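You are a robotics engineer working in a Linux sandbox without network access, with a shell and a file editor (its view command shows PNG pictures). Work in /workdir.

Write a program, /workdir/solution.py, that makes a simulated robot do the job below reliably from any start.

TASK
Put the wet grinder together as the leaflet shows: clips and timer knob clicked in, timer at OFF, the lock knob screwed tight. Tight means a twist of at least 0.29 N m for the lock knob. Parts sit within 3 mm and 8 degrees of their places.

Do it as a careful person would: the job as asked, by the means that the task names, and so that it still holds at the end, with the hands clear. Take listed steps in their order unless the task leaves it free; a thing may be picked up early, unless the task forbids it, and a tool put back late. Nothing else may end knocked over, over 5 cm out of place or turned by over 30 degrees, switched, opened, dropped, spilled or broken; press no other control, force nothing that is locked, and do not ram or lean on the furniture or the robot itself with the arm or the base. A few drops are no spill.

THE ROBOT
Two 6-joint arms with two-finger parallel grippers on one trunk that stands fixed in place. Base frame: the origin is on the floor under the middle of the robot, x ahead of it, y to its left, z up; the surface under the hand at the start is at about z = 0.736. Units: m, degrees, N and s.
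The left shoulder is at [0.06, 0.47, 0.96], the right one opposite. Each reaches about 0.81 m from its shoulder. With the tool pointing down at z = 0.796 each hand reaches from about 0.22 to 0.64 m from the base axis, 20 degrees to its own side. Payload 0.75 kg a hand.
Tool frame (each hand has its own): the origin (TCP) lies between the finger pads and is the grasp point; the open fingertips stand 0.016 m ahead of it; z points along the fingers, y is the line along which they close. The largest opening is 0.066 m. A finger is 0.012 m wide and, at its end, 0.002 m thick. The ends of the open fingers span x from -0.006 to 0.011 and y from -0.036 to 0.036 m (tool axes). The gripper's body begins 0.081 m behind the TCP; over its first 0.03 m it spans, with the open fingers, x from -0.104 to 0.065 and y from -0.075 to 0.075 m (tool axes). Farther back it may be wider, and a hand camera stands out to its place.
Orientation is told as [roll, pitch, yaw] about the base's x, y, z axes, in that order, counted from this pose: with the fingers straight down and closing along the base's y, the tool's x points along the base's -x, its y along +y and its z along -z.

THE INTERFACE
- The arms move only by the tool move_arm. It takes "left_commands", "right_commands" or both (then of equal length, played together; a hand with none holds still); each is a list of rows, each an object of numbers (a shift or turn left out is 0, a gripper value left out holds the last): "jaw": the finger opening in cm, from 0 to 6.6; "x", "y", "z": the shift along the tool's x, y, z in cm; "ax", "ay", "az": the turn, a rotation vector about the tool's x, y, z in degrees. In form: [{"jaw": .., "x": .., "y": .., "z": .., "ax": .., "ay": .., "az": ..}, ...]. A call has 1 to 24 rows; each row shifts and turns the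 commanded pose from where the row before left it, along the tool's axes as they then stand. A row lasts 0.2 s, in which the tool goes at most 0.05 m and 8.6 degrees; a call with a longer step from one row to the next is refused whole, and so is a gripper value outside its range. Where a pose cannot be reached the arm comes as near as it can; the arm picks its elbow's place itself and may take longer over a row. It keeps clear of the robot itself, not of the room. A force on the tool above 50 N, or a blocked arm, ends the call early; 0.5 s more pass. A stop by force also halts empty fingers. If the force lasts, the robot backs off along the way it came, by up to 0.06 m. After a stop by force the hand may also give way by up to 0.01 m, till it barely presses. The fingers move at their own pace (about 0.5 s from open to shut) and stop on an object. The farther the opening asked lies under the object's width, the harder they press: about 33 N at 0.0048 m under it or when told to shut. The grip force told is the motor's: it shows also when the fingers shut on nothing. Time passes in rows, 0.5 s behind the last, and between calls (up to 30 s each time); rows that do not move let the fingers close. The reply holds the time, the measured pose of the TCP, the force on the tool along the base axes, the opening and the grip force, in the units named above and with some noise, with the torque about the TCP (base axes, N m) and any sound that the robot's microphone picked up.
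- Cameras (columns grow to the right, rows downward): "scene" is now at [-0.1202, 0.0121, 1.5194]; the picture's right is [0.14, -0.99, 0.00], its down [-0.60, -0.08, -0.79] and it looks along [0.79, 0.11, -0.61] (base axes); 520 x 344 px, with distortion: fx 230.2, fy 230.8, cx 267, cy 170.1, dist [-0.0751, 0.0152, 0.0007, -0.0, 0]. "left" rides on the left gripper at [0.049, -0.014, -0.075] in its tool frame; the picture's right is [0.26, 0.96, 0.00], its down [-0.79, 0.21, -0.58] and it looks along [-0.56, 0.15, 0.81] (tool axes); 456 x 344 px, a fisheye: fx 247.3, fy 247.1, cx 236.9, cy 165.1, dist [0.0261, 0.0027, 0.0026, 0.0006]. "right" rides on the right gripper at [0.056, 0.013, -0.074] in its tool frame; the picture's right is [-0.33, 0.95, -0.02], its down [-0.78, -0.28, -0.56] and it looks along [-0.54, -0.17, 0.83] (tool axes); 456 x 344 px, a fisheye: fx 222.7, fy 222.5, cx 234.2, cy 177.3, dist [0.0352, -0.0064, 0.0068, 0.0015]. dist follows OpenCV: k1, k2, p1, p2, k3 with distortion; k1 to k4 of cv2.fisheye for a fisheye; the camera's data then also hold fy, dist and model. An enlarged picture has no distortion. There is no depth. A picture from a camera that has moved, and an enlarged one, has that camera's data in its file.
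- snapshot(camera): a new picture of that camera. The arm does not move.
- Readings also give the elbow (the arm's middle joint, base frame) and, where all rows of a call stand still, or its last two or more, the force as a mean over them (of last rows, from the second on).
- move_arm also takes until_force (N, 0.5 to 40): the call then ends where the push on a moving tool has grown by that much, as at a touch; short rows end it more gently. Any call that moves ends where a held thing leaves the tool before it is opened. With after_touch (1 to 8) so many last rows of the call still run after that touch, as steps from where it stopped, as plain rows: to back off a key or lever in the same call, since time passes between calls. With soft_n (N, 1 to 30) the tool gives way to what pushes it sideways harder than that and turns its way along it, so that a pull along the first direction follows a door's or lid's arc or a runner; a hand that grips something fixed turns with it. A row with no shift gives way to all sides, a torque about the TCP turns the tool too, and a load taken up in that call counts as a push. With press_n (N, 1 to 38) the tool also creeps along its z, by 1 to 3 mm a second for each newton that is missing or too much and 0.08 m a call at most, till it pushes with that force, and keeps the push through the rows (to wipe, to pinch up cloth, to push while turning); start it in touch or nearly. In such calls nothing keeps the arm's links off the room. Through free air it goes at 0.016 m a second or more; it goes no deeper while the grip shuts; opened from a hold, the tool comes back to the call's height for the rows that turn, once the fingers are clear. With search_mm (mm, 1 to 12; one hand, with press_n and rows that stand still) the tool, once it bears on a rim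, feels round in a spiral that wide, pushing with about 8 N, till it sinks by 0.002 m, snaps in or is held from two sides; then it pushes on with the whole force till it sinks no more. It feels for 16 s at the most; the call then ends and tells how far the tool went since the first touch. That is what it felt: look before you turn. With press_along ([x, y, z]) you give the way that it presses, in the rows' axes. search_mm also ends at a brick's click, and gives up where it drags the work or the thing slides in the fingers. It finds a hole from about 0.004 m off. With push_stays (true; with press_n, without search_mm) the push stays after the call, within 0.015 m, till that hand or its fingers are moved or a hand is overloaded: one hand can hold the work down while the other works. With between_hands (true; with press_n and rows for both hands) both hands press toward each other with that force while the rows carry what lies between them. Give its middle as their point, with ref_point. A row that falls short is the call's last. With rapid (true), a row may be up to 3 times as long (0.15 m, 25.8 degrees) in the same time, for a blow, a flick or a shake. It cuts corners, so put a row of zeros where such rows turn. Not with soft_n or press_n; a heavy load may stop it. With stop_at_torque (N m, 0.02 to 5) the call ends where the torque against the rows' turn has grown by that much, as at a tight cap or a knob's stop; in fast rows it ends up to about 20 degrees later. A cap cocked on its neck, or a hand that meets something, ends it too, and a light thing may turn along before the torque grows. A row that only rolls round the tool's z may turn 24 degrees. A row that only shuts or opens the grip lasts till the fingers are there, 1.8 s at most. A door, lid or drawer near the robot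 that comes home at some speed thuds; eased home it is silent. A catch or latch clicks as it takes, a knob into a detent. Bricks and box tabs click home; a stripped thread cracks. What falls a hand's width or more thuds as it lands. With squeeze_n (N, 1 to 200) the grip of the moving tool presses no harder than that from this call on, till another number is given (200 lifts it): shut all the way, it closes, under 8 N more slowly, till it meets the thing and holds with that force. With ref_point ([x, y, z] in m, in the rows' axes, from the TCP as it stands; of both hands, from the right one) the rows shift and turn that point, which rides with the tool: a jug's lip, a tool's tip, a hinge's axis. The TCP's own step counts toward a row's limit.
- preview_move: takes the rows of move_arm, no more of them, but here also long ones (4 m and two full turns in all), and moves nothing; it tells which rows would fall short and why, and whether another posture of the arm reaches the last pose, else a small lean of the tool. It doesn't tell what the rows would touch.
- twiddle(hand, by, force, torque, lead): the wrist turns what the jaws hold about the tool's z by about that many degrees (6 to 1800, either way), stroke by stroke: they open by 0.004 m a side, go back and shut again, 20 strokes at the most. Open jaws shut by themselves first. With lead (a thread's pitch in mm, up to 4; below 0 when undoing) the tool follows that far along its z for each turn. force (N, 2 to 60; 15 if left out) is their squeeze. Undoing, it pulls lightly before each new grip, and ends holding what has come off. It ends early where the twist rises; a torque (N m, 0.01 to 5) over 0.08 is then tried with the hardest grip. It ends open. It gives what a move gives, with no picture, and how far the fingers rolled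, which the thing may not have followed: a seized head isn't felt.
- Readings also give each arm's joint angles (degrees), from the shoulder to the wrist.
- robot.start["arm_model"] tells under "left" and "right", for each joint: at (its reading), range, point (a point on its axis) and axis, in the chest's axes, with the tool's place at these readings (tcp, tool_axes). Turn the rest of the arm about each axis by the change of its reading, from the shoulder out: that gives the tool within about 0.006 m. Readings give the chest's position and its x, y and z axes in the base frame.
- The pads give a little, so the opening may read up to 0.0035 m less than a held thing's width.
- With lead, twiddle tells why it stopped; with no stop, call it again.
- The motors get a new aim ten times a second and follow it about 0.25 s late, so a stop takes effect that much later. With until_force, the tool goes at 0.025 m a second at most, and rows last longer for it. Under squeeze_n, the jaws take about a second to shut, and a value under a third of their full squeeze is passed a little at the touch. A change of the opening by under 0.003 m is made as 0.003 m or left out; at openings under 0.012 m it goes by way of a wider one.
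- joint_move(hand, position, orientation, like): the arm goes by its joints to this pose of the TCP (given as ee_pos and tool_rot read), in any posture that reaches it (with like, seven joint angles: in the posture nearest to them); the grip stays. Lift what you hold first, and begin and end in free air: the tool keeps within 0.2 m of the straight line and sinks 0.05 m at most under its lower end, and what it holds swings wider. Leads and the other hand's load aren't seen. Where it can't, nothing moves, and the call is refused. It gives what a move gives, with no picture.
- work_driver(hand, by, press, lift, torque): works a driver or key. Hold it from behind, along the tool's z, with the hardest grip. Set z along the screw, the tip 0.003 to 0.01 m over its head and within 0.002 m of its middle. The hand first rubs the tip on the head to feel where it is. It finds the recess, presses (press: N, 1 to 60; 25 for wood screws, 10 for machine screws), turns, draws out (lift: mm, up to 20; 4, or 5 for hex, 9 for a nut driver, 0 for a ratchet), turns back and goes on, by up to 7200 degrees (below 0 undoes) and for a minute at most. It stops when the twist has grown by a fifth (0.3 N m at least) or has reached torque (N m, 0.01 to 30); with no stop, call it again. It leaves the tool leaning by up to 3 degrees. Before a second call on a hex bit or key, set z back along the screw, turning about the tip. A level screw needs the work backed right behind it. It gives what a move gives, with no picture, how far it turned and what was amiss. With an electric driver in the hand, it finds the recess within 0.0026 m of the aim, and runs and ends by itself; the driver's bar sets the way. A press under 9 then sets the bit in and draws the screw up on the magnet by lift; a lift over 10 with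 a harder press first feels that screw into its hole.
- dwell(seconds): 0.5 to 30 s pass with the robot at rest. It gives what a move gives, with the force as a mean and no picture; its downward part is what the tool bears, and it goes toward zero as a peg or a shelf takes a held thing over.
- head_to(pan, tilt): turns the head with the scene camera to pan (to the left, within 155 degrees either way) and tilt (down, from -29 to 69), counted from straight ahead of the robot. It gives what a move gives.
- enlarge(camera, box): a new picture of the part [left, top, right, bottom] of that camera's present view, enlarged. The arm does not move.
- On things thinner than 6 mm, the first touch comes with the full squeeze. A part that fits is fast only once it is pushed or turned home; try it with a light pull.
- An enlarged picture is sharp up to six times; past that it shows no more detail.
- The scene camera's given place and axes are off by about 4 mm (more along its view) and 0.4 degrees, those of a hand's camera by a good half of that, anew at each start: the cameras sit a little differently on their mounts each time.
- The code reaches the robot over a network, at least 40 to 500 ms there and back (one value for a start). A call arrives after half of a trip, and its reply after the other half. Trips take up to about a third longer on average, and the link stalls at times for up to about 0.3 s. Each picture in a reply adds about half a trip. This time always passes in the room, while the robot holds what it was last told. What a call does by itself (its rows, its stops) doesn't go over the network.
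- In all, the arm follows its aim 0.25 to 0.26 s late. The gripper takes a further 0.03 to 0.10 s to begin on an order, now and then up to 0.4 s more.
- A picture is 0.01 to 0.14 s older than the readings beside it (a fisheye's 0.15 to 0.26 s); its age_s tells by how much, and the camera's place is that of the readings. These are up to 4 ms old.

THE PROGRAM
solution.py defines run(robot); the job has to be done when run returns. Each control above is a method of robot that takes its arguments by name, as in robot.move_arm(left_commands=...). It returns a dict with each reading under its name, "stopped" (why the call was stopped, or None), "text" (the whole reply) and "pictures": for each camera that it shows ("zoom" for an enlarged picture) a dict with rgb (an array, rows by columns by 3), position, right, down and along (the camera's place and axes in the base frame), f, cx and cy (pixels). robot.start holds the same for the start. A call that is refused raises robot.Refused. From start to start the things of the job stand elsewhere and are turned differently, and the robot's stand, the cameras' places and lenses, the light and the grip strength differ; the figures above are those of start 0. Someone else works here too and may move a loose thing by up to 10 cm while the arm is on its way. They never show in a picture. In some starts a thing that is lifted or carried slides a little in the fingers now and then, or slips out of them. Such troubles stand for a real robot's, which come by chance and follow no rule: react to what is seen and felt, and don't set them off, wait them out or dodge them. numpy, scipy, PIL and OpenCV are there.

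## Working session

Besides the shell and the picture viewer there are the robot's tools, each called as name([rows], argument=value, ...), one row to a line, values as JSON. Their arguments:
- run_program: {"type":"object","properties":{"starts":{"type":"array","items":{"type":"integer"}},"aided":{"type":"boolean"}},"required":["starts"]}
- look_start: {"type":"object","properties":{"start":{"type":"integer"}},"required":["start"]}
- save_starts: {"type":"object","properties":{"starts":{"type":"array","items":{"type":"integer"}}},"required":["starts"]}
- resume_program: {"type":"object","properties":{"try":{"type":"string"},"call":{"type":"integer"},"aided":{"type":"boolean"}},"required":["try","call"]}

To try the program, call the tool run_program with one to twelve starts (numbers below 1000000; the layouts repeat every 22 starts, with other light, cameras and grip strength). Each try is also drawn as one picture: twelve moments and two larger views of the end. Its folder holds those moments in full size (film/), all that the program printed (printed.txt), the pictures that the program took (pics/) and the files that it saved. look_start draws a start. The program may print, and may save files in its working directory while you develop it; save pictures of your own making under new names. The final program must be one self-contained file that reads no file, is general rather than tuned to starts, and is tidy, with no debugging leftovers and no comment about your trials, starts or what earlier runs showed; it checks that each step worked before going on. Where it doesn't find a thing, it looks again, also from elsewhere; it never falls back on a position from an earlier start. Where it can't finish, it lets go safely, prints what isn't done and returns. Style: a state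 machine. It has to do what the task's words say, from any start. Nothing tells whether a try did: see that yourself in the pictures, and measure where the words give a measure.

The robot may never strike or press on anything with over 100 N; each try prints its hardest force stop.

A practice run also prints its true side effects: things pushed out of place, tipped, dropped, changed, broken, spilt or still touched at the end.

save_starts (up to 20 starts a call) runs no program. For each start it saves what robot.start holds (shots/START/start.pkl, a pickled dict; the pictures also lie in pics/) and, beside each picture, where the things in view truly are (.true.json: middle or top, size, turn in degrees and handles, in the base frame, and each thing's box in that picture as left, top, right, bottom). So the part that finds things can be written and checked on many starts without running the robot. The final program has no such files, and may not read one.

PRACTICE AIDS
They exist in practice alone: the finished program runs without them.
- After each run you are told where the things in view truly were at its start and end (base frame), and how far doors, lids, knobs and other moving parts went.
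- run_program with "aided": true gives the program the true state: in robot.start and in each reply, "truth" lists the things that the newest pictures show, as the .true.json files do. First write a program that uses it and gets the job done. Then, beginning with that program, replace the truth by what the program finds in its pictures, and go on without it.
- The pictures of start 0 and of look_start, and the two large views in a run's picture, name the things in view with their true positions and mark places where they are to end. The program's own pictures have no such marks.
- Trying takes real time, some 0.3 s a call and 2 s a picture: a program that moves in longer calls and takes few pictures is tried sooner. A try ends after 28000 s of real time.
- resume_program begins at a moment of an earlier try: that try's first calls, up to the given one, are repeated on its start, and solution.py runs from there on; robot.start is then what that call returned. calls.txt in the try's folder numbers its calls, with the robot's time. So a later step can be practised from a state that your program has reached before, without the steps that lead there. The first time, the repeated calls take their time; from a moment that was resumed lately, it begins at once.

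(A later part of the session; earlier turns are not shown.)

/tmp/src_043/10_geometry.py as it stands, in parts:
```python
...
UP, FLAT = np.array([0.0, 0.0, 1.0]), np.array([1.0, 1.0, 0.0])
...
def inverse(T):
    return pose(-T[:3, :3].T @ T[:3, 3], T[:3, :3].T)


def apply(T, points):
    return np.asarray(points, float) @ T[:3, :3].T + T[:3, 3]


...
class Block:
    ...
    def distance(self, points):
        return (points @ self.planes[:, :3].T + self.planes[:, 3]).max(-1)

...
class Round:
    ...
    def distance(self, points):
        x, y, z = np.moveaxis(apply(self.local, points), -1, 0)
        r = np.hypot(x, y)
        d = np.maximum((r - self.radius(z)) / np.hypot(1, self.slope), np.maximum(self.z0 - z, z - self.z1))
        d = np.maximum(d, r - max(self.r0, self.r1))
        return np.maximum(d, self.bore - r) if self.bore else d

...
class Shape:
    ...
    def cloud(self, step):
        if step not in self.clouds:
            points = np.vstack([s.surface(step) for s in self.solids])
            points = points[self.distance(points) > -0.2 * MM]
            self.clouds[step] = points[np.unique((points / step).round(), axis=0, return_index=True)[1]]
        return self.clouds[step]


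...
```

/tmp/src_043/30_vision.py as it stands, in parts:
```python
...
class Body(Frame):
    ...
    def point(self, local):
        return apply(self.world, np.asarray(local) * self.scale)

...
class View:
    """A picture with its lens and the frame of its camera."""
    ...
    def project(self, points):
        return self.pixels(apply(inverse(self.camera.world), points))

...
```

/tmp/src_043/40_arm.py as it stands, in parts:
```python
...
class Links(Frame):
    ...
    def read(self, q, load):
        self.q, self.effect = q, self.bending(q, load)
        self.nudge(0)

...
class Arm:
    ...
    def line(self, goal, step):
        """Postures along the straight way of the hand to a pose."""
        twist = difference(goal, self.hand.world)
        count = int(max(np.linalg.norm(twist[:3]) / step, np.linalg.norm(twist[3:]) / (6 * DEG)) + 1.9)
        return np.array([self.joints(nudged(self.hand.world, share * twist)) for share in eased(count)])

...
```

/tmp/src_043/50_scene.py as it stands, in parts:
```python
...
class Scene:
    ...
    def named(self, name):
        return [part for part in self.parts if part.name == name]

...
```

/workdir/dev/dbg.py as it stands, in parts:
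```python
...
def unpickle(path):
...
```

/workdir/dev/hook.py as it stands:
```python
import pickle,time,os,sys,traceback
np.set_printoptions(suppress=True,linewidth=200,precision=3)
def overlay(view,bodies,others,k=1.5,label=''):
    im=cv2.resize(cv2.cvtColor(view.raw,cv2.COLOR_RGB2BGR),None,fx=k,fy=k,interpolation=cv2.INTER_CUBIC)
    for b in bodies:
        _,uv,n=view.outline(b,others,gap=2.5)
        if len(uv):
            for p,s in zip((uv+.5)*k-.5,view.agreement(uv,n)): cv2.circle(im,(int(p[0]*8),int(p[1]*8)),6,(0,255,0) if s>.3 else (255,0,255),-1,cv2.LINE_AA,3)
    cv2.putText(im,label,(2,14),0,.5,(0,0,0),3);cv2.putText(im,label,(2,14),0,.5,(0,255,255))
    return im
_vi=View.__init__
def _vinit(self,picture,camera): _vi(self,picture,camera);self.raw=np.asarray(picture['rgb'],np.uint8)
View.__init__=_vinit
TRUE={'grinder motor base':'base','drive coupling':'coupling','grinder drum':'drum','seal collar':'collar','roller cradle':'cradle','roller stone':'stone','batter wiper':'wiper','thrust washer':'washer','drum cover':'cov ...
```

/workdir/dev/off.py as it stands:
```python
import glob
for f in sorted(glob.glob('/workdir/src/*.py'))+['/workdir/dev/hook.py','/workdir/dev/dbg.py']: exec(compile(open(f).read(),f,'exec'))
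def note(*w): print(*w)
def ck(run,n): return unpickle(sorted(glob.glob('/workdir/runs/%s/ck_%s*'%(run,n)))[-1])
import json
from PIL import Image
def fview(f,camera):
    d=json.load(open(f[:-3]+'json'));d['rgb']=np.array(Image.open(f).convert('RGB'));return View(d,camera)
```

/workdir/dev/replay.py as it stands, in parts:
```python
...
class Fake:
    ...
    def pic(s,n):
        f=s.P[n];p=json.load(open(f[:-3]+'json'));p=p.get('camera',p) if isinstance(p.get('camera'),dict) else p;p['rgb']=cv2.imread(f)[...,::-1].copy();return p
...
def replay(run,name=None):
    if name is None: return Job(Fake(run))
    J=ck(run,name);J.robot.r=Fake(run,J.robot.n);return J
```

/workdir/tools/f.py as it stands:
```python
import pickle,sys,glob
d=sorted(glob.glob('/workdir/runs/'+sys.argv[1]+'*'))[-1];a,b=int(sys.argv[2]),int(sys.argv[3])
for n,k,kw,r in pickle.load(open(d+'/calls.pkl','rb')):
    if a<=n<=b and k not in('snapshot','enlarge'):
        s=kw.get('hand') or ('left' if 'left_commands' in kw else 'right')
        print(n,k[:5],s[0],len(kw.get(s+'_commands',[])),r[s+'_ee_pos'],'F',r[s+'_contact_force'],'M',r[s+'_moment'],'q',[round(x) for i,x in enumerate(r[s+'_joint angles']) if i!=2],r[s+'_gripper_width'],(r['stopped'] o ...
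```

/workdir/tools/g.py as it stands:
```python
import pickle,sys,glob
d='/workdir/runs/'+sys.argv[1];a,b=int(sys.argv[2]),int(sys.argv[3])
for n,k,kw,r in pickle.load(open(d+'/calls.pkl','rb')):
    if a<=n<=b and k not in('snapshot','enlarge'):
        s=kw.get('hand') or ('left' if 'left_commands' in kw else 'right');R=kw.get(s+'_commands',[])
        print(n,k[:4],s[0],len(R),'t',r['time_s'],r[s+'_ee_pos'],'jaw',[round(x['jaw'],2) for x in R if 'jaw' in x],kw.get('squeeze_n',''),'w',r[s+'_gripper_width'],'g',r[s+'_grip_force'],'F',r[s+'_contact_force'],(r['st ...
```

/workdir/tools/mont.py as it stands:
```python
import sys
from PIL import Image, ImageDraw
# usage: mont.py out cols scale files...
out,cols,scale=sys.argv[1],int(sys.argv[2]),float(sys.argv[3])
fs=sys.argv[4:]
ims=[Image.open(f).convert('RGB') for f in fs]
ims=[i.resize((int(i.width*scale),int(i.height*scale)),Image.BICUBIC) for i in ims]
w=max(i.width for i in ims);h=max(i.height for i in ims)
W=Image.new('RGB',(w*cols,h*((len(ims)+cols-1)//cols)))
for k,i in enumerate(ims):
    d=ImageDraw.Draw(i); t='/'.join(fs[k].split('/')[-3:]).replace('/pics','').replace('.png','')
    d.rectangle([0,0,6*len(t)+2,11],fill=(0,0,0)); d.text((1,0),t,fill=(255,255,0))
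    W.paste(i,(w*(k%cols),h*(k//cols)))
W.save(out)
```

View /tmp/m.png

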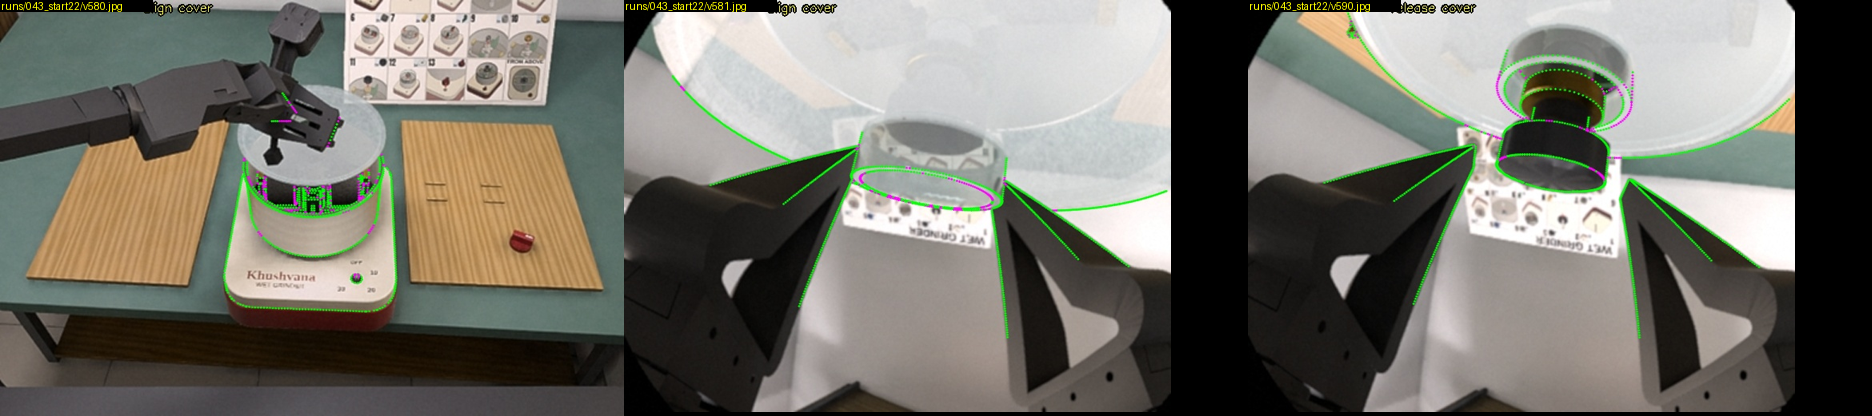

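```bash
cd /workdir && awk '/== align timer/{f=1} f' runs/043_start22/log.txt | cut -c1-175 | head -30; python tools/g.py 043_start22 599 617;  python tools/f.py 043_start22 599 616 | cut -c1-140; ls runs/043_start22/film | tail -4;  python tools/mont.py /tmp/m.png 3 0.8 runs/043_start22/v600.jpg runs/043_start22/v61*.jpg
```

```text
599 1360s == align timer knob cpu 142
600 1360s   look 4 base:0.94/155 time:0.61/160  base[0.2, 3.9, 0.7] time[1.4, 3.0, 1.2]
600 1360s align [-1.3, 0.1, -3.3, 0.4, -2.7, -0.1] [0.2, -0.0, 0.1, -0.2, -2.3, -0.4]
601 1363s == insert timer knob cpu 142
602 1365s insert 0 [0.129, 0.537, 0.163] [3.4, 7.4, 14.6]
603 1366s press 14 [0.12, 0.15, 0.066] [3.4, 9.0, 11.8]
604 1367s press 21 [0.126, 0.025, 0.251] [2.7, 4.1, 13.8]
605 1369s press 27 [0.222, 0.019, 0.141] [1.0, 2.0, 17.7]
606 1370s press 32 [0.329, -0.084, 0.239] [1.4, 5.7, 22.2]
607 1372s press 37 [0.325, -0.397, 0.123] [-2.6, -5.7, 23.0]
608 1373s press 42 [0.328, -0.371, -0.068] [1.3, 2.4, 28.4]
609 1374s SOUND ['heard: snap']
609 1374s press 46 [1.1, -0.1, -1.1] [-6.4, -14.8, 41.0]
610 1376s == release timer knob cpu 143
614 1381s   look 4 base:0.95/116 time:0.71/174  base[-0.1, 4.2, 0.6] time[0.8, 3.4, 1.0]
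614 1381s seated timer knob True [0.167, -0.204, -0.13, -0.32, 0.233, 0.018]
614 1381s == choose timer knob cpu 143
614 1381s == click timer knob cpu 143
614 1381s == tick_off timer knob cpu 143
614 1381s == choose - cpu 143
614 1381s == finish - cpu 143
599 move r 23 t 1360.4 [0.3381, -0.0486, 0.8698] jaw []  w 0.0105 g 33.1 F [1.8, 3.8, 4.8] 
601 move r 2 t 1362.6 [0.3379, -0.0484, 0.8673] jaw []  w 0.0105 g 33.1 F [10.1, 18.0, -2.8] 
602 move r 5 t 1364.6 [0.3375, -0.0478, 0.8528] jaw []  w 0.0105 g 33.0 F [3.4, 7.4, 14.6] 
603 move r 2 t 1366.0 [0.3375, -0.0482, 0.8527] jaw []  w 0.0105 g 32.7 F [3.4, 9.0, 11.8] 
604 move r 2 t 1367.4 [0.3375, -0.0483, 0.8529] jaw []  w 0.0105 g 32.9 F [2.7, 4.1, 13.8] 
605 move r 2 t 1368.8 [0.3376, -0.0483, 0.8528] jaw []  w 0.0105 g 33.1 F [1.0, 2.0, 17.7] 
606 move r 2 t 1370.1 [0.3377, -0.0484, 0.8529] jaw []  w 0.0105 g 33.0 F [1.4, 5.7, 22.2] 
607 move r 2 t 1371.5 [0.3377, -0.0487, 0.8528] jaw []  w 0.0105 g 32.8 F [-2.6, -5.7, 23.0] 
608 move r 2 t 1372.9 [0.3377, -0.0487, 0.8526] jaw []  w 0.0105 g 33.1 F [1.3, 2.4, 28.4] 
609 move r 2 t 1374.2 [0.3384, -0.0484, 0.8516] jaw []  w 0.0105 g 33.5 F [-6.4, -14.8, 41.0] 
610 move r 3 t 1375.9 [0.3376, -0.0478, 0.8505] jaw []  w 0.0105 g 33.0 F [4.0, 9.2, -1.8] 
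611 move r 2 t 1377.2 [0.3376, -0.0478, 0.8505] jaw []  w 0.0105 g 33.1 F [2.1, 3.5, -2.3] 
612 move r 1 t 1379.0 [0.3379, -0.0479, 0.8506] jaw [1.77]  w 0.0175 g 0.1 F [3.0, 4.7, 0.2] 
613 move r 4 t 1380.8 [0.3376, -0.0486, 0.8851] jaw []  w 0.0175 g 0.1 F [-0.3, -2.2, -8.6] 
615 move r 24 t 1387.6 [0.2757, -0.4273, 1.0757] jaw []  w 0.0175 g 0.1 F [10.1, 2.8, 5.1] 
616 move r 4 t 1389.4 [0.2461, -0.4464, 1.0765] jaw []  w 0.0175 g 0.0 F [10.3, 3.7, 4.8] 
617 join r 0 t 1390.6 [0.2459, -0.4465, 1.0766] jaw []  w 0.0175 g 0.0 F [2.8, -0.6, 3.5] 
599 move_ r 23 [0.3381, -0.0486, 0.8698] F [1.8, 3.8, 4.8] M [-0.33, 0.23, -0.15] q [62, 33, 80, -17, 64, -108] 0.0105 
601 move_ r 2 [0.3379, -0.0484, 0.8673] F [10.1, 18.0, -2.8] M [-0.31, 0.23, -0.12] q [63, 32, 82, -20, 62, -105] 0.0105 
602 move_ r 5 [0.3375, -0.0478, 0.8528] F [3.4, 7.4, 14.6] M [-0.44, 0.3, -0.17] q [64, 34, 83, -21, 60, -104] 0.0105 
603 move_ r 2 [0.3375, -0.0482, 0.8527] F [3.4, 9.0, 11.8] M [0.04, -0.11, 0.01] q [64, 34, 83, -20, 60, -104] 0.0105 
604 move_ r 2 [0.3375, -0.0483, 0.8529] F [2.7, 4.1, 13.8] M [0.18, 0.09, 0.02] q [64, 34, 83, -20, 60, -104] 0.0105 
605 move_ r 2 [0.3376, -0.0483, 0.8528] F [1.0, 2.0, 17.7] M [0.38, -0.2, 0.14] q [64, 34, 83, -21, 60, -104] 0.0105 
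606 move_ r 2 [0.3377, -0.0484, 0.8529] F [1.4, 5.7, 22.2] M [0.24, -0.14, 0.16] q [64, 34, 83, -21, 60, -104] 0.0105 
607 move_ r 2 [0.3377, -0.0487, 0.8528] F [-2.6, -5.7, 23.0] M [0.67, -0.26, 0.21] q [64, 34, 83, -21, 60, -104] 0.0105 
608 move_ r 2 [0.3377, -0.0487, 0.8526] F [1.3, 2.4, 28.4] M [0.41, -0.3, 0.16] q [64, 34, 83, -21, 60, -104] 0.0105 
609 move_ r 2 [0.3384, -0.0484, 0.8516] F [-6.4, -14.8, 41.0] M [0.54, -0.06, 0.02] q [64, 34, 83, -21, 60, -104] 0.0105 
610 move_ r 3 [0.3376, -0.0478, 0.8505] F [4.0, 9.2, -1.8] M [0.18, 0.23, -0.02] q [64, 34, 83, -21, 59, -104] 0.0105 
611 move_ r 2 [0.3376, -0.0478, 0.8505] F [2.1, 3.5, -2.3] M [0.21, 0.17, 0.04] q [64, 34, 83, -21, 60, -104] 0.0105 
612 move_ r 1 [0.3379, -0.0479, 0.8506] F [3.0, 4.7, 0.2] M [-0.06, 0.13, -0.07] q [64, 34, 83, -21, 60, -104] 0.0175 
613 move_ r 4 [0.3376, -0.0486, 0.8851] F [-0.3, -2.2, -8.6] M [0.32, -0.17, 0.14] q [64, 31, 81, -20, 64, -106] 0.0175 
615 move_ r 24 [0.2757, -0.4273, 1.0757] F [10.1, 2.8, 5.1] M [0.04, -0.39, 0.04] q [14, -25, 112, -3, 96, -2] 0.0175 
616 move_ r 4 [0.2461, -0.4464, 1.0765] F [10.3, 3.7, 4.8] M [-0.02, -0.42, 0.02] q [9, -31, 115, -2, 98, 10] 0.0175 
08_787s.png
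09_970s.png
10_1144s.png
11_1391s.png
```

View /tmp/m.png

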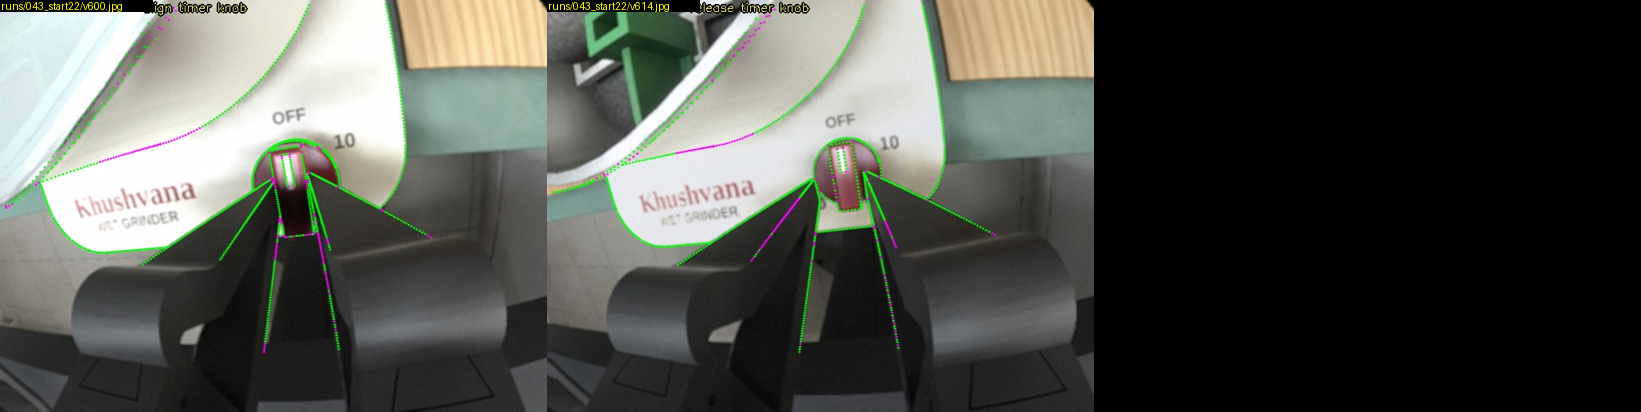

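```bash
cd /workdir && cat > /tmp/t.py <<'EOF'
exec(open('/workdir/dev/off.py').read())
for f in sorted(glob.glob('/workdir/runs/04[23]_start*/ck_*_release_timer*')):
    J=unpickle(f);a=J.arm;S=J.scene;run=f.split('/')[-2];n=int(f.split('ck_')[1].split('_')[0])
    P,_=a.cloud(a.width);W=apply(a.hand.world,P);out=[]
    for b in (S.named('cover')[0],S.named('lock knob')[0]):
        d=b.distance(W,.05);k=d.argmin();out+=[b.name,round(d[k]*1e3,1),(P[k]*1e3).round()]
    L=[l.split()[3] for l in open('/workdir/runs/%s/log.txt'%run) if ' press ' in l and n-12<int(l.split()[0])<=n]
    print(run,n,*out,L[-1:],a.snapped,'rim in hand',(apply(inverse(a.hand.world),S.named('cover')[0].point(.008*UP))*1e3).round())
EOF
python /tmp/t.py
```

```text
042_start0 645 cover 11.0 [ 67.   6. -65.] lock knob 50.0 [-31. -30. -78.] ['32'] True rim in hand [142. -63. -30.]
042_start1 1543 cover 9.6 [-31. -76. -81.] lock knob 50.0 [-31. -41. -78.] ['27'] True rim in hand [ -97. -122.  -19.]
042_start4 1253 cover 10.8 [ 67.  -1. -66.] lock knob 50.0 [-31. -30. -78.] ['42'] True rim in hand [143. -64. -31.]
042_start5 876 cover 15.3 [ 57.   5. -63.] lock knob 50.0 [-31. -30. -78.] ['42'] True rim in hand [136. -62. -29.]
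042_start6 529 cover 16.4 [-31.  30. -62.] lock knob 33.2 [-114.   24. -108.] ['32'] True rim in hand [-134.   60.  -34.]
042_start7 777 cover 11.6 [-22. -76. -81.] lock knob 50.0 [-31. -40. -78.] ['32'] True rim in hand [ -92. -119.  -16.]
042_start9 564 cover 9.1 [-31.  30. -62.] lock knob 30.7 [-114.   24. -108.] ['21'] True rim in hand [-131.   68.  -49.]
043_start1 585 cover 8.6 [-28. -41. -54.] lock knob 50.0 [-31. -41. -78.] ['27'] True rim in hand [ -90. -123.  -28.]
043_start10 552 cover 12.6 [-31.  76. -81.] lock knob 32.3 [-114.   24. -108.] ['32'] True rim in hand [-136.   65.  -48.]
043_start11 866 cover 5.1 [ 68.  -0. -65.] lock knob 50.0 [-31. -30. -78.] ['14'] False rim in hand [145. -64. -51.]
043_start2 513 cover 14.5 [ 64.  -3. -64.] lock knob 50.0 [-31. -30. -78.] ['14'] True rim in hand [136. -60. -26.]
043_start22 610 cover 11.0 [ 65.  -2. -66.] lock knob 50.0 [-31. -30. -78.] ['46'] True rim in hand [142. -64. -28.]
043_start3 761 cover 17.5 [-31.  30. -62.] lock knob 34.8 [-114.   24. -108.] ['27'] True rim in hand [-133.   63.  -28.]
043_start4 560 cover 10.4 [ 67.  -1. -66.] lock knob 50.0 [-31. -30. -78.] ['27'] True rim in hand [143. -63. -31.]
043_start6 523 cover 19.5 [-31.  30. -62.] lock knob 38.0 [-114.   24. -108.] ['32'] True rim in hand [-136.   60.  -28.]
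043_start7 574 cover 14.2 [-31. -76. -81.] lock knob 50.0 [-31. -40. -78.] ['32'] True rim in hand [ -94. -118.   -8.]
```

View /workdir/runs/043_start22/film/11_1391s.png

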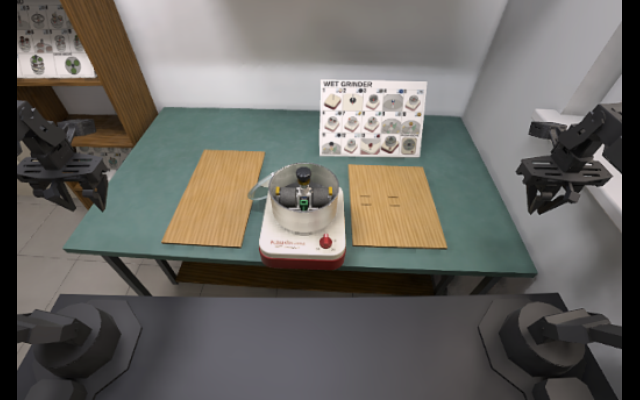

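```bash
cd /workdir && cat > /tmp/t.py <<'EOF'
exec(open('/workdir/dev/replay.py').read())
ims=[]
for run in ('043_start22','043_start2','043_start4','043_start6'):
  for part in ('cover','drum'):
    f=sorted(glob.glob('/workdir/runs/%s/ck_*_align_%s*'%(run,part)))[0];n=int(f.split('ck_')[1].split('_')[0])
    J=unpickle(f);a=J.arm;S=J.scene;v=View(Fake(run).pic(n+1),S.head.camera)
    k=6;c=v.project(a.camera.at);im=cv2.resize(v.raw[...,::-1],None,fx=k,fy=k,interpolation=cv2.INTER_CUBIC)
    im=np.uint8(255*(im/255.)**.5)
    b=a.palm.shape.solids[-1].corners
    U=(v.project(a.palm.point(b))+.5)*k
    for i in range(8):
        for j in range(8):
            if (np.abs(b[i]-b[j])>1e-6).sum()==1: cv2.line(im,tuple(U[i].astype(int).tolist()),tuple(U[j].astype(int).tolist()),(0,255,0),1)
    c=((c+.5)*k).astype(int);cv2.circle(im,tuple(c.tolist()),3,(0,0,255),-1)
    ims.append(cv2.getRectSubPix(im,(380,380),tuple(map(float,c))))
cv2.imwrite('/tmp/m.png',np.vstack([np.hstack(ims[:4]),np.hstack(ims[4:])]))
EOF
python /tmp/t.py
```

```text
(no output)
```

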